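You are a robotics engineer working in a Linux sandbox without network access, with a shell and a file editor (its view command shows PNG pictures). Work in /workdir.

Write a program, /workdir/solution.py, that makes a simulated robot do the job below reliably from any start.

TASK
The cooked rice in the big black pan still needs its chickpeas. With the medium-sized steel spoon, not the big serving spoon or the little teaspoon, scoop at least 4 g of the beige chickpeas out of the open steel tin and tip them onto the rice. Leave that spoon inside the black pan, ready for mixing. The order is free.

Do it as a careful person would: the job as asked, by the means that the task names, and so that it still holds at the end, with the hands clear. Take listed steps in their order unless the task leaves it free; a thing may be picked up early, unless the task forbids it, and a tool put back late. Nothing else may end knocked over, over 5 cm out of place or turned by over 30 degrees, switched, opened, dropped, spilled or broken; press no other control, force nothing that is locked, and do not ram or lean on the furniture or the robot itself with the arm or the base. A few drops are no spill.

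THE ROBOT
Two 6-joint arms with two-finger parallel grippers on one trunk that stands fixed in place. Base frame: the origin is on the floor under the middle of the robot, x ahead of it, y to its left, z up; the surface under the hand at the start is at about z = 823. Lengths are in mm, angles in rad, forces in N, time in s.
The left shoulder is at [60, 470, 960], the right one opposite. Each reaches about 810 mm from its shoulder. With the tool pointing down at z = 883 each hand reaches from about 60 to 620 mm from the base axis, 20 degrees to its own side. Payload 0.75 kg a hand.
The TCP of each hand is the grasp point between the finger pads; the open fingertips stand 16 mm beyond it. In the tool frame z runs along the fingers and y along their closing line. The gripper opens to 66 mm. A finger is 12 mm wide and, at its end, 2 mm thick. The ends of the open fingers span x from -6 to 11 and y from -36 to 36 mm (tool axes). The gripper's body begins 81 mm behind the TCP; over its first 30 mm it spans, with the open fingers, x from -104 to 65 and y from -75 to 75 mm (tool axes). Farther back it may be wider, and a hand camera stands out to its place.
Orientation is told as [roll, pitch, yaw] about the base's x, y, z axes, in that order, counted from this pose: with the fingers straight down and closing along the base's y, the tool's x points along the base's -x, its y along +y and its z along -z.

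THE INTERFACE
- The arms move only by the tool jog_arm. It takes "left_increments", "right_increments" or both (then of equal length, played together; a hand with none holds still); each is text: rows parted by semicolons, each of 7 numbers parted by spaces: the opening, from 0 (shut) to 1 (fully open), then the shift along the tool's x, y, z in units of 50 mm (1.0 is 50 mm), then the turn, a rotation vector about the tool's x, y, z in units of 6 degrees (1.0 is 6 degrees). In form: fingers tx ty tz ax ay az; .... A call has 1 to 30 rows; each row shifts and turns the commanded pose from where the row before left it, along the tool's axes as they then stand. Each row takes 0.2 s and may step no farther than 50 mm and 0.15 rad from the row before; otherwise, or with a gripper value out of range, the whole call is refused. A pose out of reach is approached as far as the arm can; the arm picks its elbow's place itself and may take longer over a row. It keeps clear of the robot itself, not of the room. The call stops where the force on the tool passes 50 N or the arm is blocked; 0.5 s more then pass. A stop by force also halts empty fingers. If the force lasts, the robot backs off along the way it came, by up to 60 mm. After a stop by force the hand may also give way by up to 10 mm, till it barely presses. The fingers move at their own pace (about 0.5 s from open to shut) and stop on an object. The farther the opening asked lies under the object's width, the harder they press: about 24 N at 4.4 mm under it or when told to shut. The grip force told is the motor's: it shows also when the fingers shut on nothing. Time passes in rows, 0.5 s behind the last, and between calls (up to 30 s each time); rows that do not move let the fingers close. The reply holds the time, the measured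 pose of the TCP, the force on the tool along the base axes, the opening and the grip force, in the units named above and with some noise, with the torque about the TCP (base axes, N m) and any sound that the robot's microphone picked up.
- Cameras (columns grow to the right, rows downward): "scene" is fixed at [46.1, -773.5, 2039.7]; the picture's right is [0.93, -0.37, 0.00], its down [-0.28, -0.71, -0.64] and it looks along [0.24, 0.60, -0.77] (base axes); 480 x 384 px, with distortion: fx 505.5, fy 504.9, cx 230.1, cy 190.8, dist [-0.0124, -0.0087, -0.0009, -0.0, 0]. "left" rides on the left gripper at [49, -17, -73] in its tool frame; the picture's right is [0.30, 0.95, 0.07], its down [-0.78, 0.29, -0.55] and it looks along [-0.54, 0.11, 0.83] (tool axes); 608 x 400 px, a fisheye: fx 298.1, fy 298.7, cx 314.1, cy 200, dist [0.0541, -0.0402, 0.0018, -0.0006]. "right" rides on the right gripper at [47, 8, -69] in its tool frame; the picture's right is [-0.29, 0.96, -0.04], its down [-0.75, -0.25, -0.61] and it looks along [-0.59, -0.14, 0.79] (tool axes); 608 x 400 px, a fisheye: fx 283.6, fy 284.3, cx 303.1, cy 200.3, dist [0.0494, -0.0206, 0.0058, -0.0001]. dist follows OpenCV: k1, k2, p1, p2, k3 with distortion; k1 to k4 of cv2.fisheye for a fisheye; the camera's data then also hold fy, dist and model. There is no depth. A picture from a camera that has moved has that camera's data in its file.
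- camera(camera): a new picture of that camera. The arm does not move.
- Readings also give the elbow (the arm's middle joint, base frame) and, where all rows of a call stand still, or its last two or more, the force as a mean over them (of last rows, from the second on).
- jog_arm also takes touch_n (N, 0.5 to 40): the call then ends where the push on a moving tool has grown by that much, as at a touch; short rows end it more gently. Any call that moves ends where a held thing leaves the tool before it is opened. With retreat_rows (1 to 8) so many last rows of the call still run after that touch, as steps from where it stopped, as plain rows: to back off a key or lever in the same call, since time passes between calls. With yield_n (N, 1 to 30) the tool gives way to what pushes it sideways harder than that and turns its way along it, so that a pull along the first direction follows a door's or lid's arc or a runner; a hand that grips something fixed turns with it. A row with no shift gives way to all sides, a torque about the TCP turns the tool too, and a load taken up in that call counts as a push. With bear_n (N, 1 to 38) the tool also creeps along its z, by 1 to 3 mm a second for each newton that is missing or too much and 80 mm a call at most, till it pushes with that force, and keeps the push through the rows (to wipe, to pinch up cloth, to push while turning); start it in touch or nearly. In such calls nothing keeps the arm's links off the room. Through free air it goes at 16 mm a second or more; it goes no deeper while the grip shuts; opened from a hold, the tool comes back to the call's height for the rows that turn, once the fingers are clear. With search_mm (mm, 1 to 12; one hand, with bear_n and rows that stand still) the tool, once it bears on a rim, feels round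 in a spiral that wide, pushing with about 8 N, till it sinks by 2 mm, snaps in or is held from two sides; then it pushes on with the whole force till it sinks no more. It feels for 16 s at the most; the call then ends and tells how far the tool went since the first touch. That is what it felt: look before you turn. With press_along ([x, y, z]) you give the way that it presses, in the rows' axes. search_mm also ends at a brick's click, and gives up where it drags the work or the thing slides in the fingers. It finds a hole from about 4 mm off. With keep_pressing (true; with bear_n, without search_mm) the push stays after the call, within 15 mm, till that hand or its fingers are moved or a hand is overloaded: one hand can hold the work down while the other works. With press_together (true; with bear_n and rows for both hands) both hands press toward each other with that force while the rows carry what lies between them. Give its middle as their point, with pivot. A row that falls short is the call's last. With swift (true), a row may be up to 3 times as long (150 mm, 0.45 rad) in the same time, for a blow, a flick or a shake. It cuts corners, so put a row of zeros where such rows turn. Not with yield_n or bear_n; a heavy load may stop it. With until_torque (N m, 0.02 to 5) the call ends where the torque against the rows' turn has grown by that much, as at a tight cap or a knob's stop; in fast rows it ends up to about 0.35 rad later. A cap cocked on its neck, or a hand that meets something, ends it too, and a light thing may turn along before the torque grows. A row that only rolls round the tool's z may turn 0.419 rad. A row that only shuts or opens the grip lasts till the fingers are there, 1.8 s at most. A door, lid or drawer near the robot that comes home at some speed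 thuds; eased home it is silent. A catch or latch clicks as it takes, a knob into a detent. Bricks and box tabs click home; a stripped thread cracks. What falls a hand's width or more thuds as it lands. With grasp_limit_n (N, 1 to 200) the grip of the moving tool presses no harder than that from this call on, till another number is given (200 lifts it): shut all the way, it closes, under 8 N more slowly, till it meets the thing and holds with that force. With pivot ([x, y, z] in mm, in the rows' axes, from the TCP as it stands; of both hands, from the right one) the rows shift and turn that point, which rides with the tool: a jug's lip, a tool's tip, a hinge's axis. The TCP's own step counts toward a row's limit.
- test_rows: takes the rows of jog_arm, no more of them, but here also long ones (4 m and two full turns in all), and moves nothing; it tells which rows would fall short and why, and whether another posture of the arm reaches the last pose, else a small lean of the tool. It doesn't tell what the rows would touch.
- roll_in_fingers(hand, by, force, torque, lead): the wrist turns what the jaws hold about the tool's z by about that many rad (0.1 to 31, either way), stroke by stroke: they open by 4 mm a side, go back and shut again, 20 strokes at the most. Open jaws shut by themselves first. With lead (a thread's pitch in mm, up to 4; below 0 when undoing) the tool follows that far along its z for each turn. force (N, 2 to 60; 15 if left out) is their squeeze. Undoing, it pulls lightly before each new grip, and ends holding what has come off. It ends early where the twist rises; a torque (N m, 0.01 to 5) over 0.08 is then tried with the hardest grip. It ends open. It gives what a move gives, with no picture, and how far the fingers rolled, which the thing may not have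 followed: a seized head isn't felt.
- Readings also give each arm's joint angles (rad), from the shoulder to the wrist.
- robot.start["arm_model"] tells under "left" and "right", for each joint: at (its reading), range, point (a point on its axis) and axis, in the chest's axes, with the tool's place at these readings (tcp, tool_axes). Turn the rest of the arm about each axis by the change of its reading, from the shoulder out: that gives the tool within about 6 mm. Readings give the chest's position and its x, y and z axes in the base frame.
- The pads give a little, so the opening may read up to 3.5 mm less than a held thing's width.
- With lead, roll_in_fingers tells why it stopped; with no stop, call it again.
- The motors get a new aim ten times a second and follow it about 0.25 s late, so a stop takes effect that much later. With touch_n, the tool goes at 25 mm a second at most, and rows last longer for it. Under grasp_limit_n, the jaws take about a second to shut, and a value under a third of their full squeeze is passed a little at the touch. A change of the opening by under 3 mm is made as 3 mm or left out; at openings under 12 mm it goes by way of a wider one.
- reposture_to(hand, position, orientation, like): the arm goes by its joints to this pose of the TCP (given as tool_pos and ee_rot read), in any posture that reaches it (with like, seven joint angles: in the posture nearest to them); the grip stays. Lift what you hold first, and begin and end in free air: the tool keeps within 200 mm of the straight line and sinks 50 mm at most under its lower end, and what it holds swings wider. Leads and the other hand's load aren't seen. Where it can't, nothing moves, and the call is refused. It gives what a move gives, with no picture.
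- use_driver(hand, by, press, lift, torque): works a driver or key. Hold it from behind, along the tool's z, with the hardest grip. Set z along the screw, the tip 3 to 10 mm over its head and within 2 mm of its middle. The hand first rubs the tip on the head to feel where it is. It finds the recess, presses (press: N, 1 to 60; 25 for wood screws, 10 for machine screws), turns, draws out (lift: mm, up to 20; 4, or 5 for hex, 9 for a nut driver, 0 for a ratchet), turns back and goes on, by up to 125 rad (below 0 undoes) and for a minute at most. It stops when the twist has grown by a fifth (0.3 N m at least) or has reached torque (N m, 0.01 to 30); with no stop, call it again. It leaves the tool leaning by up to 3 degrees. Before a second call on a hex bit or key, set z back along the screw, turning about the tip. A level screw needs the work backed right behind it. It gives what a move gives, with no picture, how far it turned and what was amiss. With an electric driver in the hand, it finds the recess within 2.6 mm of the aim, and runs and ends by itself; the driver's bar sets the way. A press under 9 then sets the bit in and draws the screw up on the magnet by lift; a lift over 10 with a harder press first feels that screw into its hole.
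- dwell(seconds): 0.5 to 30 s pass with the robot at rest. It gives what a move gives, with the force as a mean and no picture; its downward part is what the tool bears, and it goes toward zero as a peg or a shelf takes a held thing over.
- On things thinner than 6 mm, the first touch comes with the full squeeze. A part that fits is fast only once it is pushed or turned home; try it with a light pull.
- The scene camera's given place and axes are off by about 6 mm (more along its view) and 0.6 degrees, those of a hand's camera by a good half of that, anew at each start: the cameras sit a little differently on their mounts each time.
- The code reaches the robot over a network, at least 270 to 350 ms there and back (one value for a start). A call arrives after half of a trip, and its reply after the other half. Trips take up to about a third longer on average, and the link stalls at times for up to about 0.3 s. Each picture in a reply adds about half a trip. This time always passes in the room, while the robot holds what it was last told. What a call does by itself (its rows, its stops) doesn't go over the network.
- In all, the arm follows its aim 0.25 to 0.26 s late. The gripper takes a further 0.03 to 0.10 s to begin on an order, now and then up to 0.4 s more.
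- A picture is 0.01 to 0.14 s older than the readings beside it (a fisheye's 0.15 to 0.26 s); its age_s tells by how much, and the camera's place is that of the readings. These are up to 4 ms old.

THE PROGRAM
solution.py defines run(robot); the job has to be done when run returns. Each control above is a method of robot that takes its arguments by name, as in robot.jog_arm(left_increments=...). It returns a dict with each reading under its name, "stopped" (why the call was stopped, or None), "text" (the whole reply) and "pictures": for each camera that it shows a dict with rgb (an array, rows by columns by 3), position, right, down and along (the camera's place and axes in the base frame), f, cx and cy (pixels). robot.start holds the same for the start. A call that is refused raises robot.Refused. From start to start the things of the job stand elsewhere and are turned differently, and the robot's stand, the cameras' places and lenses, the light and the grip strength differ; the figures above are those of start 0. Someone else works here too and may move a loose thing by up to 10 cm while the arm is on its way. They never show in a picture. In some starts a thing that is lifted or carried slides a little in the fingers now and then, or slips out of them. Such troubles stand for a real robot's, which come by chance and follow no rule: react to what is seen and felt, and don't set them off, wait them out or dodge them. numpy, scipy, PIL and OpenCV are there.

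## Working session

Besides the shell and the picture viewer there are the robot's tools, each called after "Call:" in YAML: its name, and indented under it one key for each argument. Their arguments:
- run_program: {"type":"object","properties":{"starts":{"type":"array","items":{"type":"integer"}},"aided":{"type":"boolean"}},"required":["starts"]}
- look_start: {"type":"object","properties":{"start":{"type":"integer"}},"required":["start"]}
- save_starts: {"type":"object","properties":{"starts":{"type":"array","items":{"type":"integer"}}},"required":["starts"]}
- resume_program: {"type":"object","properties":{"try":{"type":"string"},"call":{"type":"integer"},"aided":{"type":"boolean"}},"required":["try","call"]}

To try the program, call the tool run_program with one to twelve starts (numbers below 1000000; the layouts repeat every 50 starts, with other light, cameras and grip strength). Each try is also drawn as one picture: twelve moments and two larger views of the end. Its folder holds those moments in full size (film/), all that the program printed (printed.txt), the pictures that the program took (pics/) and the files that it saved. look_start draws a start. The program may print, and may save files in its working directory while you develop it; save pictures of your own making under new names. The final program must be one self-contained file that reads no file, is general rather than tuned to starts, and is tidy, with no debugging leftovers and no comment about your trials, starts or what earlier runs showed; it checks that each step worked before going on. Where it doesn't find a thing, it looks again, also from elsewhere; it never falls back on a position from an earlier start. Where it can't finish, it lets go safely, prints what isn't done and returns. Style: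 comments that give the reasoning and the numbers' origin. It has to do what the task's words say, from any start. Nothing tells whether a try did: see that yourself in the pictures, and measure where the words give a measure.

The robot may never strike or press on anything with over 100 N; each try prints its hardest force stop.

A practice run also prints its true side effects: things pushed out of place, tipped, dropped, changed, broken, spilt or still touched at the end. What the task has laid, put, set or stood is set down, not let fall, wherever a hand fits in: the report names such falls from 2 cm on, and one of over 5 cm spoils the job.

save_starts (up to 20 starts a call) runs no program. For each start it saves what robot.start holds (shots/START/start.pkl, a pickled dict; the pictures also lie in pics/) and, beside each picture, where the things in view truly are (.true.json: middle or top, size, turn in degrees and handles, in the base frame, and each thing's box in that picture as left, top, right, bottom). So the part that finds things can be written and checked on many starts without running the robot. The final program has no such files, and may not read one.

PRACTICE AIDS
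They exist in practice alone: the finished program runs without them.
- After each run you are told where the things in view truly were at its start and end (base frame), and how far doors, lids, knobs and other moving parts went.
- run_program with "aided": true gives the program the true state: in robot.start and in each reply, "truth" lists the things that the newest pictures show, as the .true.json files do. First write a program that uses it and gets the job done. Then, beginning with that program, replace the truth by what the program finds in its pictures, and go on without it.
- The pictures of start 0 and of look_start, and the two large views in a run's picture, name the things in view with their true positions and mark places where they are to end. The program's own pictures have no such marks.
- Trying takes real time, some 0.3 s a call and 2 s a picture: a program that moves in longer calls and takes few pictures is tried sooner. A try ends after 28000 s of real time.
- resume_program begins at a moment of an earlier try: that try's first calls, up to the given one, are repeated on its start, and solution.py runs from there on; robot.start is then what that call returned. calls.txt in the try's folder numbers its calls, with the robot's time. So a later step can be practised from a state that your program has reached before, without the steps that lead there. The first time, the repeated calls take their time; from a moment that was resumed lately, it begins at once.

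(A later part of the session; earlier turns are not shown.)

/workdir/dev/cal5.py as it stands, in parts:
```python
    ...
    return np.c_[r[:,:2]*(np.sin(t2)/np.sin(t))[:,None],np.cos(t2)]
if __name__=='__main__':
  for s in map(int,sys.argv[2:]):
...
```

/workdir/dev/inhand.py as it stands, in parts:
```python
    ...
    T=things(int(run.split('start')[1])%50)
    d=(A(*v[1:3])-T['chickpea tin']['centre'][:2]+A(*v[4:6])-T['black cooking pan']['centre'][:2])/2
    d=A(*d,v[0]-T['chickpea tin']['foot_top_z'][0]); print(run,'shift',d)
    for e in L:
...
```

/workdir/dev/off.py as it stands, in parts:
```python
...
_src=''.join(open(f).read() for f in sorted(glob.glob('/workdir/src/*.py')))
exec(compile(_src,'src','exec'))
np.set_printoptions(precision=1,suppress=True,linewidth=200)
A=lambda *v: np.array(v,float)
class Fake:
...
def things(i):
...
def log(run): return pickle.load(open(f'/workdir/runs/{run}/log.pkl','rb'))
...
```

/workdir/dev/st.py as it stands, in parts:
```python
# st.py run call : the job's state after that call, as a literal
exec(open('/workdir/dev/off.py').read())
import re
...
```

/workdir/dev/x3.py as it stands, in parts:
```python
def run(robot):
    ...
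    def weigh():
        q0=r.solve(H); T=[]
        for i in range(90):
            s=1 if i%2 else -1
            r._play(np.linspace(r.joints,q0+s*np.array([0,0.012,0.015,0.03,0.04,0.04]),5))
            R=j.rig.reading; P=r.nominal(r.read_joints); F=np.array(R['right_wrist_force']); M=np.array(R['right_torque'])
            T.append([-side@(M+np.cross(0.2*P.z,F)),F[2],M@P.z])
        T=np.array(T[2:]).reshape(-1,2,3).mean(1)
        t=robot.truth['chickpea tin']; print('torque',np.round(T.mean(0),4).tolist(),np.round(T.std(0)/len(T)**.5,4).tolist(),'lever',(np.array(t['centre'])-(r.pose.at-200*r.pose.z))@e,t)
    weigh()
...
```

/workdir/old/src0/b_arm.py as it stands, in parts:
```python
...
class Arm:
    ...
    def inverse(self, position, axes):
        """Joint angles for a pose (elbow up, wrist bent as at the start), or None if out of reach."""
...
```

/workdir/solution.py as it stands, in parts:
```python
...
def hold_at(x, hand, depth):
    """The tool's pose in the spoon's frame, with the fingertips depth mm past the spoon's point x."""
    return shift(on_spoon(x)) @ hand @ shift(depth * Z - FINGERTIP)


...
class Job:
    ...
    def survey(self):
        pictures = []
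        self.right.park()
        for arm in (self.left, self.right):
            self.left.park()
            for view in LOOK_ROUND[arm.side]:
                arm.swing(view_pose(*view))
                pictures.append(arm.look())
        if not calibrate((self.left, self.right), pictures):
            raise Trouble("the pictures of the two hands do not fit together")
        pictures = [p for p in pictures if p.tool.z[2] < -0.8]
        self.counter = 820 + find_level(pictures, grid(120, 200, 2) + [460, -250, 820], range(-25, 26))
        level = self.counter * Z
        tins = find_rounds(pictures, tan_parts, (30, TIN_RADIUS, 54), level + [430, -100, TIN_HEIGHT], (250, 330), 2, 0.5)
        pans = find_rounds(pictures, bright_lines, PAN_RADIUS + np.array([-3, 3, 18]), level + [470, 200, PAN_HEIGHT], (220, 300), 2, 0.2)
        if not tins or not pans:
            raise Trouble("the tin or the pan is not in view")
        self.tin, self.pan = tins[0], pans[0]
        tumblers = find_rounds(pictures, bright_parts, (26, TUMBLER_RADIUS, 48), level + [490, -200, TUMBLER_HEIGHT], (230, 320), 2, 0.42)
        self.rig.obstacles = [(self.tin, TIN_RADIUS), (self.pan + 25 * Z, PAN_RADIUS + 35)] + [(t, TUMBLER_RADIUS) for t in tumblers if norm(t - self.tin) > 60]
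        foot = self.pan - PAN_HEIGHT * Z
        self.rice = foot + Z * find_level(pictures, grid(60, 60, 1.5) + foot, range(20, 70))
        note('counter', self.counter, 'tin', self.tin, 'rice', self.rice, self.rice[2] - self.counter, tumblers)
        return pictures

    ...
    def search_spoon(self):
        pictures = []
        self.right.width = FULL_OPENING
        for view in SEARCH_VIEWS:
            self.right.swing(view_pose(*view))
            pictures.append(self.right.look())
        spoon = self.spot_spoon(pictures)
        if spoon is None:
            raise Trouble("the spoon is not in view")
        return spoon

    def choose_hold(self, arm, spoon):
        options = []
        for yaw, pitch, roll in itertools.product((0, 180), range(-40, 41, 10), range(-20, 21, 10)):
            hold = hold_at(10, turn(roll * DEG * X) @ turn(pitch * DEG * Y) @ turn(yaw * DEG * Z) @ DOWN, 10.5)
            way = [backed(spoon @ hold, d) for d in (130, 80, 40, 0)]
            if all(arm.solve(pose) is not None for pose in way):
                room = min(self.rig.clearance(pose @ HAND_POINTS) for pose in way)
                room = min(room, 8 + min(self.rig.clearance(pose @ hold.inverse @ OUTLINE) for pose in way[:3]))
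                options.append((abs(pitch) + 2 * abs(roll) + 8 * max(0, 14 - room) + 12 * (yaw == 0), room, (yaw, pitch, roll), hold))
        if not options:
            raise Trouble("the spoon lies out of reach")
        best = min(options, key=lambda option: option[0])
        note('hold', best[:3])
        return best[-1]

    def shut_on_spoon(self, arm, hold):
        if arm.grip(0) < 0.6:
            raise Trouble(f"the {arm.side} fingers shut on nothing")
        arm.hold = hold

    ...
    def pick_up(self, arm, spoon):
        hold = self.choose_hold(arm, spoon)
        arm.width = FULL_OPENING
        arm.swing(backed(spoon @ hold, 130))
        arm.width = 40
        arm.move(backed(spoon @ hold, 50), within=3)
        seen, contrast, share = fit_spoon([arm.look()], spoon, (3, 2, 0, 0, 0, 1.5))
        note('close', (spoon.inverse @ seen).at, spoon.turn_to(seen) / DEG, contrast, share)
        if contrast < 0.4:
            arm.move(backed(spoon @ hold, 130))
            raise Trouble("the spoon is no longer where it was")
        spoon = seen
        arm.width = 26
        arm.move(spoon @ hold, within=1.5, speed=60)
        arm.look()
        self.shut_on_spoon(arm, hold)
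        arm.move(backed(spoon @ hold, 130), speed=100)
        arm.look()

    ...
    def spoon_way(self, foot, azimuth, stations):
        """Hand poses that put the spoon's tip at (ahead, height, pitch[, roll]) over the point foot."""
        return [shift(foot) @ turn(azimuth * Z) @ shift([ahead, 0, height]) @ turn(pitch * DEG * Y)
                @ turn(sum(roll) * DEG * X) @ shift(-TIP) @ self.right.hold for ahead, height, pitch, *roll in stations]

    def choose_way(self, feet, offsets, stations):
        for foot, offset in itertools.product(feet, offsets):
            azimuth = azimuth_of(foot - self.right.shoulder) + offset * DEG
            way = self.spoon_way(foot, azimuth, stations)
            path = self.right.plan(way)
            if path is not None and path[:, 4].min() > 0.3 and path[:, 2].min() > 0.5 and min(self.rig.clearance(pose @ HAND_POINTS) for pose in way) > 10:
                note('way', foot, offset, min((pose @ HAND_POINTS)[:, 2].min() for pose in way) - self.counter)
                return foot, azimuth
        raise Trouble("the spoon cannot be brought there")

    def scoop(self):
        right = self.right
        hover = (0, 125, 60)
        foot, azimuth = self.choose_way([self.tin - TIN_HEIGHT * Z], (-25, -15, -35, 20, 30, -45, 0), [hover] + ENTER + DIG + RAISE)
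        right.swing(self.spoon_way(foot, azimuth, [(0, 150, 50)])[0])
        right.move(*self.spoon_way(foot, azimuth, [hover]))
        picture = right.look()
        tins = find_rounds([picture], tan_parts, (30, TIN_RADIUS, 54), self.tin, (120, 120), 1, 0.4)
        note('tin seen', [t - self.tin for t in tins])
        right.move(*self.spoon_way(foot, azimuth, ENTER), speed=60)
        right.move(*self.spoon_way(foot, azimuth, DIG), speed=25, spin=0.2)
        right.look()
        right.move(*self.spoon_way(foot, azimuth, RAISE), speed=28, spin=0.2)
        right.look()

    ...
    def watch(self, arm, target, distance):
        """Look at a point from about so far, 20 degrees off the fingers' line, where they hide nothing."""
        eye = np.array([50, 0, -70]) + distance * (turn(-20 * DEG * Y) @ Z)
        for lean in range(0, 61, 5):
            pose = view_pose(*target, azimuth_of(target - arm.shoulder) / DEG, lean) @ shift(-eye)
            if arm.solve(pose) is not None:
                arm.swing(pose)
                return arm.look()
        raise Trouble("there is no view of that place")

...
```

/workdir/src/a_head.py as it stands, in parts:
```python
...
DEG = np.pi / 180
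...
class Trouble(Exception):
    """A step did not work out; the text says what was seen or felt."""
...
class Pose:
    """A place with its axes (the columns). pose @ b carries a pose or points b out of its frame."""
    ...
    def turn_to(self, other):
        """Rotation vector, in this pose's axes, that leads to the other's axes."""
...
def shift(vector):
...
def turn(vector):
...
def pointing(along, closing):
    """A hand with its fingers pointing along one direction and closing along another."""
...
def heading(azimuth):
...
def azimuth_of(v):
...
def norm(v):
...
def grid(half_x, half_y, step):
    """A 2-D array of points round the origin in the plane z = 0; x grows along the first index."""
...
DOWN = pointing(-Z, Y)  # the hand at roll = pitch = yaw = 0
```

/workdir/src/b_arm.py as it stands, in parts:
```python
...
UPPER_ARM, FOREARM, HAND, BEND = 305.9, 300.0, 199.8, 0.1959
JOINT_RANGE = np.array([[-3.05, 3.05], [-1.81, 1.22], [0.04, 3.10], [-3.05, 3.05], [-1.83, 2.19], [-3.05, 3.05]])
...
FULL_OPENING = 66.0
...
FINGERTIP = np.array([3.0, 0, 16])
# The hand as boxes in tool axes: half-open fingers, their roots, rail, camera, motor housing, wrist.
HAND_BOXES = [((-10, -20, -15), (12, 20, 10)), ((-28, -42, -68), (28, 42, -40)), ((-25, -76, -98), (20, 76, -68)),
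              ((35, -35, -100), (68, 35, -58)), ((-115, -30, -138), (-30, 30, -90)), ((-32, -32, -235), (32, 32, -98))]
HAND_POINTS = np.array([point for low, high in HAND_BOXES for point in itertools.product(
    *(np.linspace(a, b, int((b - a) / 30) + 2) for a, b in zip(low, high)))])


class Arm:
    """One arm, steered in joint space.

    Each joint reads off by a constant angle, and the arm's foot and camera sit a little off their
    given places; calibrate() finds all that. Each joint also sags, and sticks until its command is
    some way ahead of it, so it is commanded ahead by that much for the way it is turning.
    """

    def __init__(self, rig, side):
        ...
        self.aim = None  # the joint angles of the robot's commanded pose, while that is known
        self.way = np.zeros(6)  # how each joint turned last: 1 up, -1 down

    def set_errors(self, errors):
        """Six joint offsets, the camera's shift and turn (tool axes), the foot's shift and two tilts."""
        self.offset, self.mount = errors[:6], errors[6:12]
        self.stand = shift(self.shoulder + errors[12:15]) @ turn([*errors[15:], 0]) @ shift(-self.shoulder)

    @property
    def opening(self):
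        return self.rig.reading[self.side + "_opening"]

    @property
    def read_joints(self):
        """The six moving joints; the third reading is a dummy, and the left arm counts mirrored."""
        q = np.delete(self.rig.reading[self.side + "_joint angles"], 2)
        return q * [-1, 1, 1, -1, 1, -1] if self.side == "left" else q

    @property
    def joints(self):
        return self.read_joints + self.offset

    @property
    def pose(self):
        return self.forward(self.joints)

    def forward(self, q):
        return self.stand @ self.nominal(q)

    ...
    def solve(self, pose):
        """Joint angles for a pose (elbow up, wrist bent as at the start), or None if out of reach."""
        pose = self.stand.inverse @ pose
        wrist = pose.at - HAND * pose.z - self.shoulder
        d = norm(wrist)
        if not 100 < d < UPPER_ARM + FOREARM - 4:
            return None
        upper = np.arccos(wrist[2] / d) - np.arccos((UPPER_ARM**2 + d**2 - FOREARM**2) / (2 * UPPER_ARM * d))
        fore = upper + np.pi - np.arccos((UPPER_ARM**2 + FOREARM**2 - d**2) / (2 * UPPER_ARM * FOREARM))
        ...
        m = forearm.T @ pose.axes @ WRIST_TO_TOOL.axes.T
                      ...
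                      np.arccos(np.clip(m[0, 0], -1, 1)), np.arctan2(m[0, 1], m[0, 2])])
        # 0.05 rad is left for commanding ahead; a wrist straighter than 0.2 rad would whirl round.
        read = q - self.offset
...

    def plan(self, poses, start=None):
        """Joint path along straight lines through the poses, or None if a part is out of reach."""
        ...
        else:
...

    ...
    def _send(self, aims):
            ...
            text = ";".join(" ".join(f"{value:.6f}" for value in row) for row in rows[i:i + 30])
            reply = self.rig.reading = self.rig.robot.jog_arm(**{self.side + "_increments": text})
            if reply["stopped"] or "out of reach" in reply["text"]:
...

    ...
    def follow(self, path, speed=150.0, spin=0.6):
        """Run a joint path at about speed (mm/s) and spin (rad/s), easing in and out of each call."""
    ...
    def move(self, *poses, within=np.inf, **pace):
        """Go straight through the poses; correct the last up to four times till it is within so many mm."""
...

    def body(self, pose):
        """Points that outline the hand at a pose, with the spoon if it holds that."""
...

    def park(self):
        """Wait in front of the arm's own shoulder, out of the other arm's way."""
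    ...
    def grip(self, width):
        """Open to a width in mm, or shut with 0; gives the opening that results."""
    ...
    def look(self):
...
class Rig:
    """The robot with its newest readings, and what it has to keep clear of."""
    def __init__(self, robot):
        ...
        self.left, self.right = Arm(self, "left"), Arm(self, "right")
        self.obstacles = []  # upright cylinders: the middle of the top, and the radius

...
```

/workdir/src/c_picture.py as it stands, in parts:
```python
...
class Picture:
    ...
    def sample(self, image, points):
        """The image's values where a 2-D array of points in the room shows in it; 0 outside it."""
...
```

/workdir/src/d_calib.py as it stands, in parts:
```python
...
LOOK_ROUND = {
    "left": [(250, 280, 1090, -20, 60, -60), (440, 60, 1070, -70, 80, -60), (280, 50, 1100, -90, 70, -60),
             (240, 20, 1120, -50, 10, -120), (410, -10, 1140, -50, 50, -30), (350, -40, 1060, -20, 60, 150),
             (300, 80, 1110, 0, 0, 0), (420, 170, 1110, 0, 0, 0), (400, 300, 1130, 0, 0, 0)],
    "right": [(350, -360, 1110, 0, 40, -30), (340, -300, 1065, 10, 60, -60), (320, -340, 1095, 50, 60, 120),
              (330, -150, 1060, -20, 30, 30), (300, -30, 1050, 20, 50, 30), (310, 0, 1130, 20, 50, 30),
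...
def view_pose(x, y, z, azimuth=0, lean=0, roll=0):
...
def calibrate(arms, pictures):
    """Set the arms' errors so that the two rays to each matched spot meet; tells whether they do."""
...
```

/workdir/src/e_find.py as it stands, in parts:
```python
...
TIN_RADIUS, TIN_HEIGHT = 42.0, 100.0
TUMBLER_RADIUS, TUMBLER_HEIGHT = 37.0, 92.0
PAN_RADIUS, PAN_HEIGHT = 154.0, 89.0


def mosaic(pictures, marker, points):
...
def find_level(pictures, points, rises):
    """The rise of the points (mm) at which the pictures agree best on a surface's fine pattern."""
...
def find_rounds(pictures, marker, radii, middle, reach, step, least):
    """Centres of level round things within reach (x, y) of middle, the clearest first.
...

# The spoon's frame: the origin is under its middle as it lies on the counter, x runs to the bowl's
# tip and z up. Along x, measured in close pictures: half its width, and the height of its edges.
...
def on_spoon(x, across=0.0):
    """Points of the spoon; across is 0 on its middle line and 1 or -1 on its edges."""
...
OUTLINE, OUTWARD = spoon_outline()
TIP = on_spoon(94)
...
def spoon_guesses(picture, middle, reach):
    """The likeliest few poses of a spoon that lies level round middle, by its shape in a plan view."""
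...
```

View /tmp/m.png

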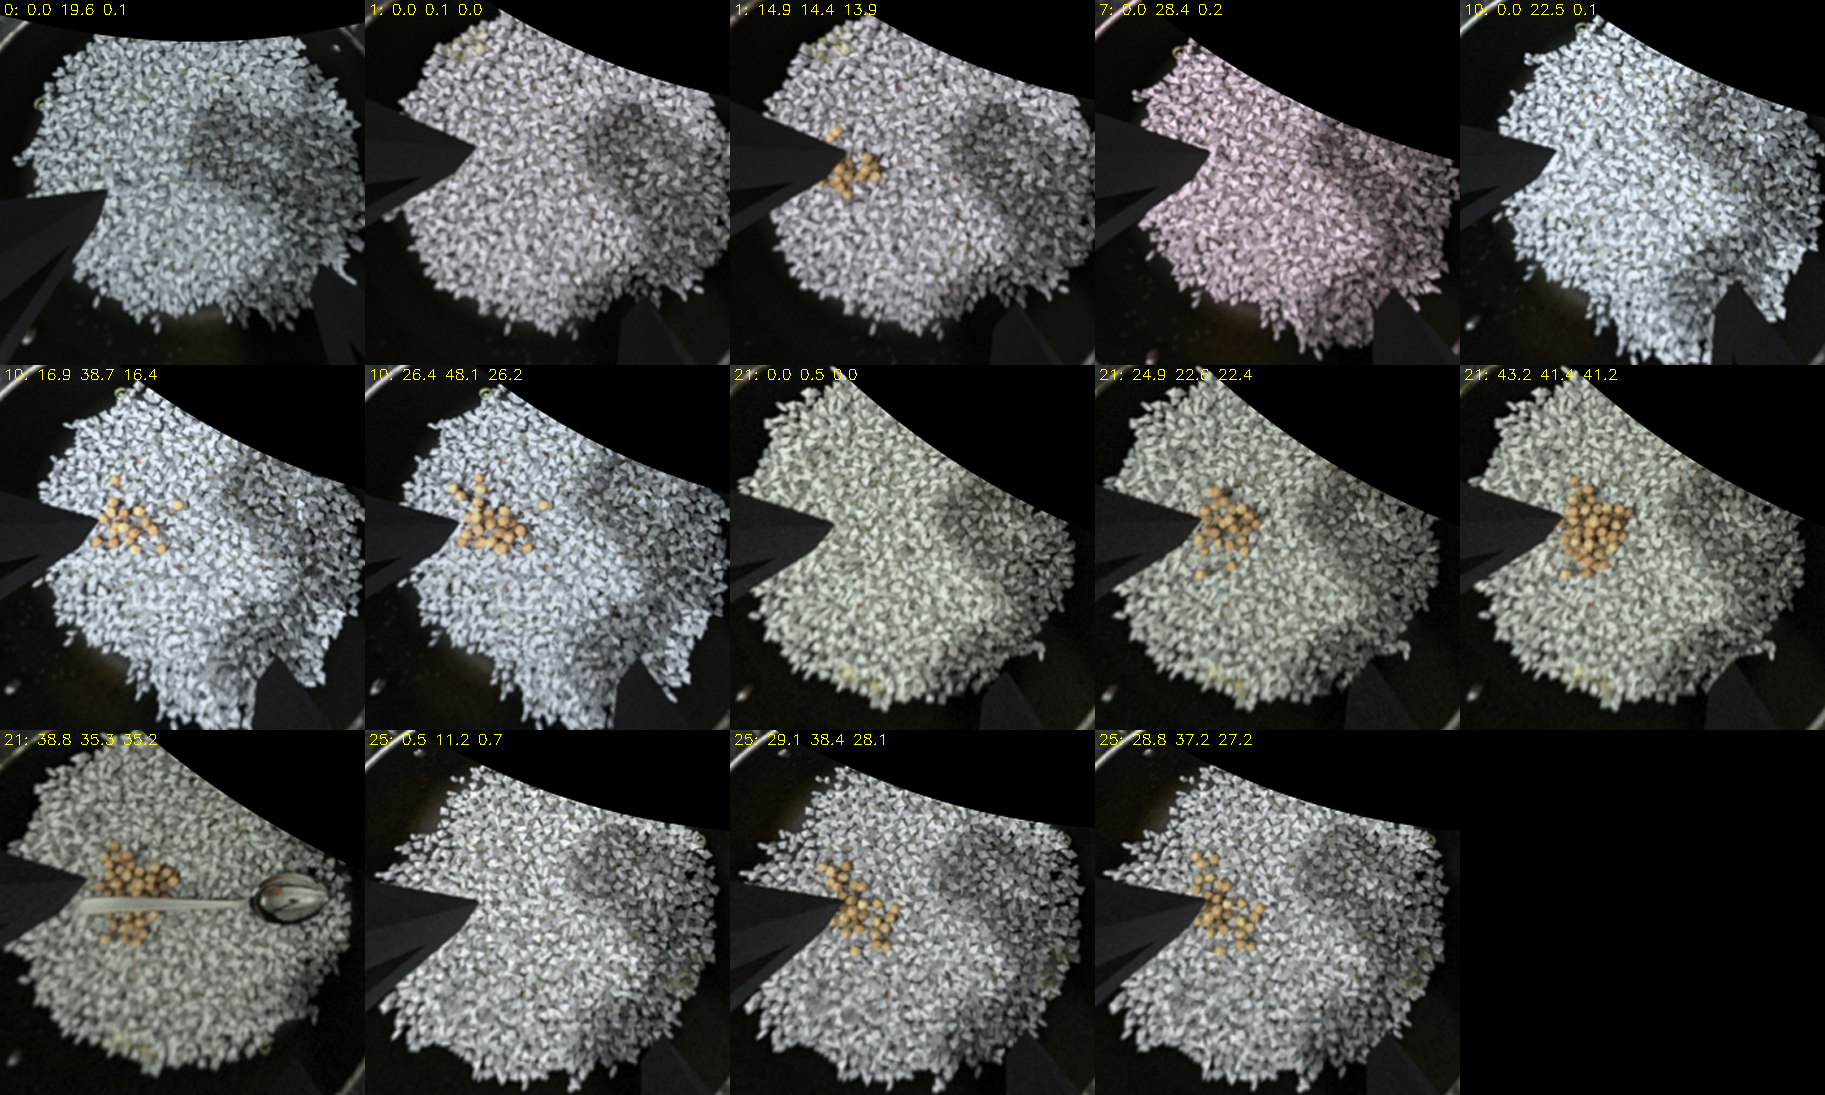

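```bash
cd /workdir && cp src/f_job.py old/f_job_016.py && python - <<'EOF'
s=open('src/b_arm.py').read()
a=s.index('# The hand as boxes'); b=s.index('class Arm')
s=s[:a]+'''# The hand as boxes in tool axes: half-open fingers, their roots, rail, camera, motor housing, wrist.
HAND_BOXES = [((-10, -20, -15), (12, 20, 10)), ((-28, -42, -68), (28, 42, -40)), ((-25, -76, -98), (20, 76, -68)),
              ((35, -35, -100), (68, 35, -58)), ((-115, -30, -138), (-30, 30, -90)), ((-32, -32, -235), (32, 32, -98))]
HAND_POINTS = np.array([point for low, high in HAND_BOXES for point in itertools.product(
    *(np.linspace(a, b, int((b - a) / 22) + 2) for a, b in zip(low, high)))])
PALM_POINTS = HAND_POINTS[HAND_POINTS[:, 2] < -30]  # without the fingers' ends, which are meant to come close


'''+s[b:]
a=s.index('    def body'); b=s.index('    def park')
s=s[:a]+'''    def body(self, q, points=None):
        """Points on the forearm and the hand; by default also on the spoon, if the hand has it."""
        if points is None:
            points = HAND_POINTS if self.hold is None else np.vstack([HAND_POINTS, self.hold.inverse @ OUTLINE])
        pose = self.forward(q)
        elbow = self.shoulder + UPPER_ARM * (heading(q[0]) * np.sin(q[1] + BEND) + Z * np.cos(q[1] + BEND))
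        forearm = np.linspace(elbow, pose @ (-HAND * Z), 12)[:, None] + 35 * np.array([X, -X, Y, -Y, Z, -Z])
        return np.vstack([pose @ points, *forearm])

    def swing(self, pose):
        """Go to a pose by turning all joints evenly, which never winds up the wrist.

        Where that would pass within 30 mm of something, ever wider random detours are tried.
        """
        goal = self.solve(pose)
        if goal is None:
            raise Trouble(f"a pose of the {self.side} arm is out of reach")
        other = KDTree(self.other.body(self.other.joints))
        count = int(np.abs(goal - self.joints).max() / 0.06) + 8
        random = np.random.default_rng(0)

        def room(q):
            body = self.body(q)
            return min(30, self.rig.clearance(body), other.query(body, distance_upper_bound=30)[0].min())

        needed = min(room(self.joints), room(goal)) - 3
        for size in np.linspace(0, 0.4, 200):
            detour = size * (random.normal(size=6) * [0.7, 0.7, 0.5, 1.5, 1, 2] - [0, 0.4, 0.4, 0, 0, 0])  # mostly up
            path = np.linspace(self.joints, goal, count) + np.outer(np.sin(np.linspace(0, np.pi, count)), detour)
            if all((size == 0 or self.allows(q)) and room(q) >= needed for q in path[1:]):
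                return self.follow(path, *((200, 0.68) if self.hold is None else (110, 0.45)))
        raise Trouble(f"the {self.side} arm has no free way")

'''+s[b:]
a=s.index('        # 0.05 rad is left'); b=s.index('    def plan')
s=s[:a]+'''        return q if self.allows(q) else None

    def allows(self, q):
        """0.05 rad is left for commanding ahead; a straighter elbow or wrist would jerk or whirl round."""
        read = q - self.offset
        inside = np.all(read > JOINT_RANGE[:, 0] + 0.05) and np.all(read < JOINT_RANGE[:, 1] - 0.05)
        return inside and q[2] > BEND + 0.23 and min(q[4], read[4]) > 0.2

    def at_ease(self, *poses):
        """Whether the poses can be reached with some centimetres and degrees to spare."""
        return all(q is not None and q[2] > 0.7 and q[4] > 0.35 and np.all(abs(q) < JOINT_RANGE[:, 1] - 0.15)
                   for q in map(self.solve, poses))

'''+s[b:]
s=s.replace('''    def forward(self, q):''','''    @property
    def spoon(self):
        """Where the spoon that this hand holds is."""
        return self.pose @ self.hold.inverse

    @property
    def other(self):
        return self.rig.left if self is self.rig.right else self.rig.right

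    def forward(self, q):''')
a=s.index('        self.obstacles = []')
s=s[:a]+'''        self.obstacles = {}  # upright tubes by name: the middle of the top, the inner and the outer radius

    def clearance(self, points):
        """About how far the nearest of the points is from the nearest obstacle; below 0 if inside."""
        least = np.inf
        for top, inner, outer in self.obstacles.values():
            out = norm((points - top)[:, :2])
            least = min(least, np.max([inner - out, out - outer, points[:, 2] - top[2]], axis=0).min())
        return least
'''
open('src/b_arm.py','w').write(s)
s=open('src/e_find.py').read()
a=s.index("# The spoon's frame")
s=s[:a]+'''def find_tin(pictures, top, reach):
    return find_rounds(pictures, tan_parts, (30, TIN_RADIUS, 54), top, reach, 1.5, 0.45)


def find_pan(pictures, top, reach):
    return find_rounds(pictures, bright_lines, PAN_RADIUS + np.array([-3, 3, 18]), top, reach, 2, 0.2)


def weigh_chickpeas(picture, rice):
    """Grams of chickpeas in view on the rice; those hidden under others are left out, to be safe."""
    points = grid(135, 135, 1) + rice
    out, seen = norm(points - rice), picture.sample(picture.clear, points) > 0.5
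    colour = picture.sample(np.log(cv2.GaussianBlur(picture.rgb, (0, 0), 0.8) + 8), points)
    red, green, blue = np.moveaxis(colour - np.median(colour[seen & (out < 100)], axis=0), -1, 0)
    # Against the white rice, a chickpea's red leads its blue by 0.5 and its green by 0.17 (log ratios).
    beige = (red - blue > 0.3) & (red - green > 0.1) & (red > -1.1) & seen & (out < 135)
    sight = rice - picture.pose.at  # seen at a slant, a ball covers more of the plane
    return beige.sum() * abs(sight[2]) / norm(sight) / CHICKPEA_AREA * CHICKPEA_GRAMS


'''+s[a:]
s=s.replace('''PAN_RADIUS, PAN_HEIGHT = 154.0, 89.0
''','''PAN_RADIUS, PAN_HEIGHT = 154.0, 89.0
CHICKPEA_AREA, CHICKPEA_GRAMS = 50.0, 0.35  # a ball of 8 mm at the 1.3 g/ml of dry pulses
''')
open('src/e_find.py','w').write(s)
EOF
cat > src/f_job.py <<'EOF'


# ------------------------------------------------------------------ the job

def hold_at(x, hand, depth):
    """The tool's pose in the spoon's frame, with the fingertips depth mm past the spoon's point x."""
    return shift(on_spoon(x)) @ hand @ shift(depth * Z - FINGERTIP)


def backed(pose, distance):
    return pose @ shift(-distance * Z)


def attitude(azimuth, pitch=0, roll=0):
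    """Axes from angles in degrees; with a positive pitch, x points downward."""
    return Pose(axes=Rotation.from_euler("ZYX", [azimuth, pitch, roll], degrees=True).as_matrix())


# Grips on the spoon. Two that follow each other lie 25 mm or more apart along the handle.
FLAT_HOLDS = [hold_at(-21, attitude(side * yaw) @ pointing(-side * Y, up * Z), 6)
              for yaw in (10, -10, 25, -25) for side in (1, -1) for up in (side, -side)]
PEN_HOLD = hold_at(-46, attitude(0, -4) @ pointing(X, -Z), 0)
EDGE_HOLDS = [hold_at(-16, attitude(yaw) @ DOWN, 9) for yaw in (180, 0)]
ENOUGH = 5.5  # grams; the 4 g asked for, and a margin for the estimate
SEARCH_VIEWS = [(250, -400, 1130), (420, -340, 1130), (400, -160, 1120), (250, -130, 1130), (240, -270, 1130)]
# Ways of the spoon's tip: mm ahead of and over a point, the spoon's pitch and its roll in degrees.
HOVER = [(0, 150, 50), (0, 125, 60)]
ENTER = [(0, 112, 72), (-3, 45, 72)]
DIG = [(0, 28, 70), (8, 16, 66), (24, 15, 57), (39, 19, 50), (41, 32, 45), (41, 51, 36), (41, 76, 20),
       (38, 85, 14), (27, 90, 12), (24, 100, 6), (20, 125, -2)]
LEAVE = [(10, 165, -6), (0, 200, -6)]
POUR = [(0, 190, -6), (0, 130, 8), (0, 60, 25), (0, 35, 38), (0, 35, 38, 60), (0, 75, 30)]


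class Job:
    def __init__(self, robot):
        self.rig = Rig(robot)
        self.left, self.right = self.rig.left, self.rig.right
        self.grams = 0.0

    def survey(self):
        pictures = []
        self.right.park()
        for arm in (self.left, self.right):
            self.left.park()
            for view in LOOK_ROUND[arm.side]:
                arm.swing(view_pose(*view))
                pictures.append(arm.look())
        if not calibrate((self.left, self.right), pictures):
            raise Trouble("the pictures of the two hands do not fit together")
        pictures = [p for p in pictures if p.tool.z[2] < -0.8]
        self.counter = 820 + find_level(pictures, grid(120, 200, 2) + [460, -250, 820], range(-25, 26))
        level = self.counter * Z
        self.note_tin(find_tin(pictures, level + [430, -100, TIN_HEIGHT], (250, 330)))
        pans = find_pan(pictures, level + [470, 200, PAN_HEIGHT], (220, 300))
        self.rice_depth = find_level(pictures, grid(60, 60, 1.5) + pans[0], range(-70, -20))
        self.note_pan(pans)
        tumblers = find_rounds(pictures, bright_parts, (26, TUMBLER_RADIUS, 48), level + [490, -200, TUMBLER_HEIGHT], (230, 320), 2, 0.42)
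        self.rig.obstacles.update({f"tumbler {i}": (top, 0, TUMBLER_RADIUS) for i, top in enumerate(tumblers) if norm(top - self.tin) > 60})
        self.rig.obstacles["counter"] = (level + 15 * Z, 0, 2000)
        note('counter', self.counter, 'tin', self.tin, 'rice', self.rice, self.rice[2] - self.counter, tumblers)
        return pictures

    def note_tin(self, found):
        if not found:
            raise Trouble("the tin is not in view")
        self.tin = found[0]
        self.rig.obstacles["tin"] = (self.tin, 0, TIN_RADIUS)

    def note_pan(self, found):
        if not found:
            raise Trouble("the pan is not in view")
        self.pan, self.rice = found[0], found[0] + self.rice_depth * Z
        self.rig.obstacles.update(rice=(self.rice, 0, PAN_RADIUS), wall=(self.pan, PAN_RADIUS - 15, PAN_RADIUS),
                                  handles=(self.pan + 25 * Z, PAN_RADIUS, PAN_RADIUS + 35))

    def spot_spoon(self, pictures):
        middle = np.array([440, -260, self.counter])
        fits = [fit_spoon(pictures, guess, (6, 3, 0, 0, 0, 3)) for p in pictures[-5:] for guess in spoon_guesses(p, middle, 300)]
        pose, contrast, share = max(fits, key=lambda fit: fit[1] * fit[2])
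        note('spot', pose.at, azimuth_of(pose.x) / DEG, contrast, share, sorted(round(float(f[1] * f[2]), 2) for f in fits if norm(f[0].at - pose.at) > 15 or f[0].x @ pose.x < 0.9)[-2:])
        return pose if contrast * share > 0.65 else None

    def search_spoon(self):
        pictures = []
        self.right.width = FULL_OPENING
        for view in SEARCH_VIEWS:
            self.right.swing(view_pose(*view))
            pictures.append(self.right.look())
        spoon = self.spot_spoon(pictures)
        if spoon is None:
            raise Trouble("the spoon is not in view")
        return spoon

    def choose_hold(self, arm, spoon):
        options = []
        for yaw, pitch, roll in itertools.product((180, 0), range(-40, 41, 10), range(-20, 21, 10)):
            hold = hold_at(10, attitude(0, pitch, roll) @ attitude(yaw) @ DOWN, 10.5)
            way = [backed(spoon @ hold, d) for d in (130, 80, 40, 0)]
            if all(arm.solve(pose) is not None for pose in way):
                room = min(min(self.rig.clearance(pose @ PALM_POINTS) for pose in way),
                           8 + min(self.rig.clearance(pose @ hold.inverse @ OUTLINE) for pose in way[:3]))
                options.append((abs(pitch) + 2 * abs(roll) + 8 * max(0, 14 - room) + 12 * (yaw == 0), room, (yaw, pitch, roll), hold))
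        if not options:
            raise Trouble("the spoon lies out of reach")
        best = min(options, key=lambda option: option[0])
        note('hold', best[:3])
        return best[-1]

    def shut_on_spoon(self, arm, hold):
        if arm.grip(0) < 0.6:
            raise Trouble(f"the {arm.side} fingers shut on nothing")
        arm.hold = hold

    def let_go(self, arm, width):
        arm.hold = None
        arm.grip(width)
        arm.move(backed(arm.pose, 80), speed=100)

    def pick_up(self, arm, spoon):
        hold = self.choose_hold(arm, spoon)
        arm.width = FULL_OPENING
        arm.swing(backed(spoon @ hold, 130))
        for height, arm.width in ((50, 40), (0, 28), (0, 28)):
            if norm(backed(spoon @ hold, height).at - arm.pose.at) > 2:
                arm.move(backed(spoon @ hold, height), within=1.5 + height / 10, speed=70 + height)
                seen, contrast, share = fit_spoon([arm.look()], spoon, (3, 2, 0, 0, 0, 1.5))
                note('close', (spoon.inverse @ seen).at, spoon.turn_to(seen) / DEG, round(contrast, 2), round(share, 2))
                if contrast < 0.5 or norm(seen.at - spoon.at) > 10:
                    arm.move(backed(spoon @ hold, 130))
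                    raise Trouble("the spoon is no longer where it was")
                spoon = seen
        self.shut_on_spoon(arm, hold)
        arm.move(backed(spoon @ hold, 130), speed=90)

    def choose_meeting(self, giver, holds, place):
        taker = giver.other
        waiting = KDTree(taker.body(taker.joints))
        upside_down = 180 * (giver.spoon.z[2] < 0)
        spoons = [giver.spoon] + [shift([x, y, self.counter + 205]) @ attitude(azimuth, pitch, roll + upside_down)
                                  for x, y, azimuth, pitch, roll in itertools.product(
                                      range(360, 521, 40), range(-200, 161, 40), range(-15, 61, 15), (0, 25), (-30, 0, 30))]

        def cost(spoon):
            q = giver.solve(spoon @ giver.hold)
            return np.inf if q is None else norm(spoon.at - place) + 60 * norm(q - giver.joints)

        for spoon in sorted(spoons, key=cost):
            if not giver.at_ease(spoon @ giver.hold, backed(spoon @ giver.hold, 80)):
                continue
            bodies = [giver.body(giver.solve(backed(spoon @ giver.hold, d)), PALM_POINTS) for d in (0, 80)]
            if self.rig.clearance(np.vstack(bodies)) < 20 or waiting.query(np.vstack([bodies[0], spoon @ OUTLINE]))[0].min() < 30:
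                continue
            for hold in holds:
                if taker.at_ease(spoon @ hold, backed(spoon @ hold, 80)):
                    body = np.vstack([taker.body(taker.solve(backed(spoon @ hold, d)), PALM_POINTS) for d in (0, 40, 80)])
                    if min(self.rig.clearance(body), KDTree(np.vstack(bodies)).query(body)[0].min()) > 20:
                        note('meeting', spoon.at, Rotation.from_matrix(spoon.axes).as_euler('ZYX', True), holds.index(hold), round(cost(spoon)), taker.solve(spoon @ hold))
                        return spoon, hold
        raise Trouble("the hands cannot meet")

    def hand_over(self, giver, holds, place):
        taker = giver.other
        spoon, hold = self.choose_meeting(giver, holds, place)
        if norm(spoon.at - giver.spoon.at) > 0.01:
            giver.swing(spoon @ giver.hold)
        taker.width = 44
        taker.swing(backed(giver.spoon @ hold, 80))
        taker.look()
        taker.move(giver.spoon @ hold, within=1.8, speed=80)
        self.shut_on_spoon(taker, hold)
        self.let_go(giver, 44)

    def review_hold(self, arm):
        seen, contrast, share = fit_spoon([arm.other.look()], arm.spoon, (4, 2, 1, 0, 0, 3))
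        note('review', (arm.spoon.inverse @ seen).at, arm.spoon.turn_to(seen) / DEG, round(contrast, 2), round(share, 2))

    def spoon_way(self, foot, azimuth, stations):
        """Hand poses that put the spoon's tip at (ahead, height, pitch[, roll]) over the point foot."""
        return [shift(foot) @ turn(azimuth * Z) @ shift([ahead, 0, height]) @ attitude(0, *tilt) @ shift(-TIP)
                @ self.right.hold for ahead, height, *tilt in stations]

    def choose_way(self, feet, offsets, stations):
        for foot, offset in itertools.product(feet, offsets):
            azimuth = azimuth_of(foot - self.right.shoulder) + offset * DEG
            way = self.spoon_way(foot, azimuth, stations)
            path = self.right.plan(way)
            if path is not None and path[:, 4].min() > 0.3 and min(self.rig.clearance(pose @ HAND_POINTS) for pose in way) > 10:
                note('way', foot, offset, min((pose @ HAND_POINTS)[:, 2].min() for pose in way) - self.counter)
                return foot, azimuth
        raise Trouble("the spoon cannot be brought there")

    def scoop(self):
        right = self.right
        foot, azimuth = self.choose_way([self.tin - TIN_HEIGHT * Z], (-25, -15, -35, 20, 30, -45, 0), HOVER + ENTER + DIG + LEAVE)
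        hover = self.spoon_way(foot, azimuth, HOVER)
        right.swing(hover[0])
        right.move(hover[1])
        note('tin seen', [t - self.tin for t in find_tin([right.look()], self.tin, (120, 120))])
        self.left.look()
        right.move(*self.spoon_way(foot, azimuth, ENTER), speed=60)
        right.look()
        right.move(*self.spoon_way(foot, azimuth, DIG), speed=28, spin=0.2)
        right.move(*self.spoon_way(foot, azimuth, LEAVE), speed=50, spin=0.2)

    def pour(self):
        right = self.right
        toward = heading(azimuth_of(self.rice - right.shoulder))
        foot, azimuth = self.choose_way([self.rice - toward * d for d in (20, 40, 60, 80)], (-20, -10, -30, 20, 0), POUR)
        way = self.spoon_way(foot, azimuth, POUR)
        right.move(shift((way[0].at - right.pose.at) * Z) @ right.pose, way[0], speed=80, spin=0.3)
        note('pan seen', [t - self.pan for t in find_pan([right.look(), self.left.look()], self.pan, (120, 120))])
        right.move(*way[1:-1], speed=60, spin=0.4)
        right.move(way[-1], spin=0.4)
        return foot

    def watch(self, arm, target, distance):
        """Look at a point from about so far, 22 degrees off the fingers' line, where they hide nothing."""
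        eye = np.array([50, 0, -70]) + distance * (turn(-22 * DEG * Y) @ Z)
        arm.width = FULL_OPENING
        for lean in range(10, 61, 5):
            pose = view_pose(*target, azimuth_of(target - arm.shoulder) / DEG, lean) @ shift(-eye)
            if arm.solve(pose) is not None:
                arm.swing(pose)
                return arm.look()
        raise Trouble("there is no view of that place")

    def set_down(self, arm):
        toward = heading(azimuth_of(arm.shoulder - self.rice))
        for nearer, azimuth in itertools.product((10, 30, 50), azimuth_of(arm.spoon.x) / DEG + np.array([0, 25, -25])):
            rest = shift(self.rice + nearer * toward) @ attitude(azimuth) @ arm.hold
            if all(arm.solve(backed(rest, d)) is not None for d in (0, 90)):
                break
        else:
            raise Trouble("the pan is out of reach")
        note('rest', nearer, azimuth)
        arm.swing(shift(70 * Z) @ rest)
        arm.move(shift(12 * Z) @ rest, speed=80)
        arm.move(shift(-2 * Z) @ rest, speed=25)
        self.let_go(arm, 28)
        arm.look()
        self.watch(arm, self.rice, 280)

    def work(self):
        spoon = self.spot_spoon(self.survey())
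        for attempt in range(3):
            try:
                self.pick_up(self.right, spoon or self.search_spoon())
                break
            except Trouble as trouble:
                print(trouble)
                spoon = None
        place = np.array([self.pan[0], -140, self.counter + 205])
        self.hand_over(self.right, FLAT_HOLDS, place)
        self.review_hold(self.left)
        for _ in range(3):
            self.hand_over(self.left, [PEN_HOLD], self.left.spoon.at)
            self.watch(self.left, self.rice - 25 * heading(azimuth_of(self.rice - self.right.shoulder)), 310)
            self.scoop()
            self.pour()
            self.grams = weigh_chickpeas(self.left.look(), self.rice)
            print(f"{self.grams:.1f} g")
            self.hand_over(self.right, EDGE_HOLDS, self.right.spoon.at)
            if self.grams >= ENOUGH:
                break
        self.set_down(self.left)


def run(robot):
    Job(robot).work()
EOF
cat > dev/dry.py <<'EOF'
# kinematic dry run of the job's planners with true places in place of perception
exec(open('/workdir/dev/off.py').read().replace("exec(compile(_src,","exec(compile(_src.replace('/ 1000','* 0'),"))
import traceback,time
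class Dry:
    Refused=RuntimeError
    def __init__(s,i): s.start=Fake(i).start; s.r=dict(s.start); s.t=0; s.worst={}; s.carried=0
    def reposture_to(s,**kw): return s.r
    def jog_arm(s,**kw):
        side='left' if 'left_increments' in kw else 'right'; arm=getattr(s.rig,side); other=arm.other
        f=sys._getframe(1); names=[]
        while f: names.append(f.f_code.co_name); f=f.f_back
        P=arm.pose; tree=KDTree(other.body(other.joints,PALM_POINTS))
        tag=[n for n in names if n in ('pick_up','hand_over','scoop','pour','watch','set_down','work','<module>')][0]
        for row in kw[side+'_increments'].split(';'):
            v=np.array(row.split(),float); P=P@shift(v[1:4]*50)@turn(v[4:]*np.pi/30); s.t+=0.2
            if arm.hold is not None: s.carried+=50*norm(v[1:4])
            full=P@(HAND_POINTS if arm.hold is None else np.vstack([HAND_POINTS,arm.hold.inverse@OUTLINE]))
            for k,c in (('obs',s.rig.clearance(full if 'swing' in names else P@PALM_POINTS)),('hand',tree.query(full if 'swing' in names or tag!='hand_over' else P@PALM_POINTS)[0].min())):
                if c<s.worst.get(k,(999,))[0]: s.worst[k]=(round(c),tag,'swing' in names)
        q=arm.aim.copy(); s.r=dict(s.r,stopped=None,text=''); s.t+=0.9
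        s.r[side+'_opening']=max(v[0]*66,2 if arm.hold is PEN_HOLD else 4); s.r[side+'_joint angles']=np.insert(q*[-1,1,1,-1,1,-1] if side=='left' else q,2,0)
        return s.r
Arm.look=lambda s: None
NOTES=[]
def note(*a): NOTES.append(' '.join(map(str,a)).replace('np.float64',''))
def setup(i,seed=None):
    global fit_spoon,find_tin,find_pan,weigh_chickpeas
    T=things(i); d=Dry(i); job=Job(d); d.rig=job.rig; z0=T['chickpea tin']['foot_top_z'][0]
    S=shift([*T['spoon']['centre'][:2],z0])@turn(T['spoon']['yaw']*DEG*Z)
    def survey():
        job.left.park(); job.right.swing(view_pose(240,-270,1130)); d.worst={}
        job.counter=z0; job.rice_depth=-47; job.note_tin([A(*T['chickpea tin']['centre'][:2],z0+100)]); job.note_pan([A(*T['black cooking pan']['centre'][:2],z0+89)])
        job.rig.obstacles.update({k:(A(*t['centre'][:2],z0+92),0,37) for k,t in T.items() if k.startswith('tumbler')},counter=((z0+15)*Z,0,2000))
    job.survey=survey; job.spot_spoon=lambda p:S; grams=iter([3,9,9,9] if os.environ.get('TWICE') else [9]*3)
    fit_spoon=lambda p,g,*d:(g,1,1); find_tin=lambda *a:[job.tin]; find_pan=lambda *a:[job.pan]; weigh_chickpeas=lambda *a:next(grams)
    return job,d
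if __name__=='__main__':
    _p=print
    def print(*a): NOTES.append('>> '+' '.join(map(str,a)))
    for i in eval(sys.argv[1]):
        NOTES.clear(); job,d=setup(i); t=time.time()
        try: job.work(); _p(i,'ok',round(d.t),round(d.carried),d.worst,round(time.time()-t))
        except Exception as e: _p(i,'FAIL',repr(e),[(f.name,f.lineno) for f in traceback.extract_tb(e.__traceback__)][2:])
        if len(sys.argv)>2: _p('    '+'\n    '.join(n for n in dict.fromkeys(NOTES) if not n.startswith(('close','tin seen','pan seen','review'))))
EOF
export OMP_NUM_THREADS=1; python dev/dry.py "[0,1,21]" v
```

```text
0 FAIL Trouble('the hands cannot meet') [('hand_over', 805), ('choose_meeting', 801)]
    hold (0, (34.0), (180, 0, 0))
1 FAIL Trouble('the hands cannot meet') [('hand_over', 805), ('choose_meeting', 801)]
    hold (0, (34.0), (180, 0, 0))
21 FAIL Trouble('the hands cannot meet') [('hand_over', 805), ('choose_meeting', 801)]
    hold (0, (18.532156641354746), (180, 0, 0))
```

```bash
cd /workdir && python - <<'EOF'
s=open('src/b_arm.py').read()
a=s.index('# The hand as boxes'); b=s.index('HAND_POINTS = ')
s=s[:a]+'''# The hand as boxes in tool axes, each by two opposite corners.
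HAND_BOXES = [((-8, -20, -10), (10, 20, 10)), ((-20, -32, -33), (20, 32, -32)),  # half-open fingers
              ((-28, -42, -68), (28, 42, -55)), ((-25, -76, -98), (20, 76, -68)),  # their roots and their rail
              ((35, -35, -100), (68, 35, -58)), ((-115, -30, -138), (-30, 30, -90)),  # camera and motor
              ((-32, -32, -235), (32, 32, -98))]  # wrist
'''+s[b:]
s=s.replace("HAND_POINTS[:, 2] < -30]  # without the fingers' ends, which","HAND_POINTS[:, 2] < -50]  # without the fingers, which")
open('src/b_arm.py','w').write(s)
EOF
export OMP_NUM_THREADS=1; python dev/dry.py "[0,1,21]" v
```

```text
0 FAIL Trouble('the hands cannot meet') [('hand_over', 807), ('choose_meeting', 803)]
    hold (0, (34.0), (180, 0, 0))
    meeting [ 440. -160. 1028.] [-15.   0.  30.] 8 245 [-1.   0.7  0.9 -0.7  0.6  2.6]
1 FAIL Trouble('the hands cannot meet') [('hand_over', 807), ('choose_meeting', 803)]
    hold (0, (34.0), (180, 0, 0))
    meeting [ 440. -160. 1026.] [-15.   0.  30.] 8 286 [-1.   0.7  0.9 -0.7  0.6  2.6]
21 FAIL Trouble('the hands cannot meet') [('hand_over', 807), ('choose_meeting', 803)]
    hold (0, (18.532156641354746), (180, 0, 0))
    meeting [ 480. -120. 1034.] [-15.   0.  30.] 8 85 [-0.9  0.7  0.9 -0.8  0.6  2.7]
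```

```bash
cd /workdir && cat > /tmp/k.py <<'EOF'
exec(open('/workdir/dev/off.py').read())
def gap(g,t):
    G=np.vstack([backed(g,d)@PALM_POINTS for d in (0,40,80)]); T=np.vstack([backed(t,d)@PALM_POINTS for d in (0,40,80)])
    return round(min(KDTree(G).query(t@PALM_POINTS)[0].min(),KDTree(T).query(g@PALM_POINTS)[0].min()))
for up in (1,-1):
  for yaw in (-30,-20,-10,0,10,20,30):
    F=hold_at(-21, attitude(yaw) @ pointing(-Y, up * Z), 6)
    print(up,yaw,'camera to','bowl' if F.x[0]>0 else 'tail','pen',gap(F,PEN_HOLD),*[[gap(hold_at(10, attitude(0, p, r) @ attitude(y) @ DOWN, 10.5),F) for p in (-40,-20,0,20,40)] for y,r in ((180,0),(0,0),(180,-10),(180,-20))])
print([gap(PEN_HOLD,h) for h in EDGE_HOLDS])
EOF
python /tmp/k.py
```

```text
1 -30 camera to bowl pen 82 [19, 8, 5, 5, 6] [12, 7, 4, 5, 6] [13, 7, 5, 3, 3] [6, 5, 2, 4, 4]
1 -20 camera to bowl pen 56 [8, 7, 5, 8, 5] [9, 5, 4, 9, 10] [8, 6, 5, 7, 6] [4, 2, 4, 4, 3]
1 -10 camera to bowl pen 32 [6, 8, 4, 9, 19] [7, 4, 4, 11, 17] [5, 6, 4, 9, 9] [3, 0, 3, 5, 3]
1 0 camera to bowl pen 15 [3, 5, 4, 16, 31] [4, 3, 5, 24, 31] [3, 4, 5, 11, 16] [2, 2, 2, 5, 8]
1 10 camera to bowl pen 9 [2, 4, 5, 28, 38] [4, 4, 12, 37, 38] [2, 5, 6, 24, 25] [4, 5, 4, 11, 12]
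1 20 camera to bowl pen 7 [2, 4, 14, 42, 48] [5, 8, 25, 44, 48] [2, 6, 18, 30, 33] [4, 3, 12, 18, 19]
1 30 camera to bowl pen 4 [1, 4, 27, 52, 59] [5, 10, 31, 46, 59] [2, 8, 20, 35, 43] [3, 6, 11, 20, 27]
-1 -30 camera to tail pen 94 [24, 5, 7, 3, 4] [20, 7, 4, 4, 3] [7, 10, 4, 3, 3] [7, 6, 1, 3, 4]
-1 -20 camera to tail pen 79 [14, 4, 8, 2, 5] [8, 8, 4, 4, 8] [10, 8, 5, 5, 5] [3, 3, 3, 1, 3]
-1 -10 camera to tail pen 64 [5, 4, 7, 6, 17] [7, 7, 4, 6, 19] [6, 7, 6, 5, 8] [2, 4, 2, 4, 5]
-1 0 camera to tail pen 48 [4, 6, 6, 9, 29] [6, 6, 4, 13, 28] [2, 6, 7, 8, 17] [3, 3, 5, 4, 6]
-1 10 camera to tail pen 31 [4, 6, 6, 19, 43] [4, 6, 7, 27, 45] [4, 5, 8, 13, 30] [2, 4, 5, 8, 16]
-1 20 camera to tail pen 15 [4, 6, 8, 32, 58] [5, 8, 16, 41, 57] [3, 6, 9, 26, 46] [2, 2, 7, 21, 31]
-1 30 camera to tail pen 2 [3, 5, 19, 46, 67] [4, 9, 29, 45, 63] [3, 5, 20, 40, 56] [3, 4, 12, 29, 44]
[32, 51]
```

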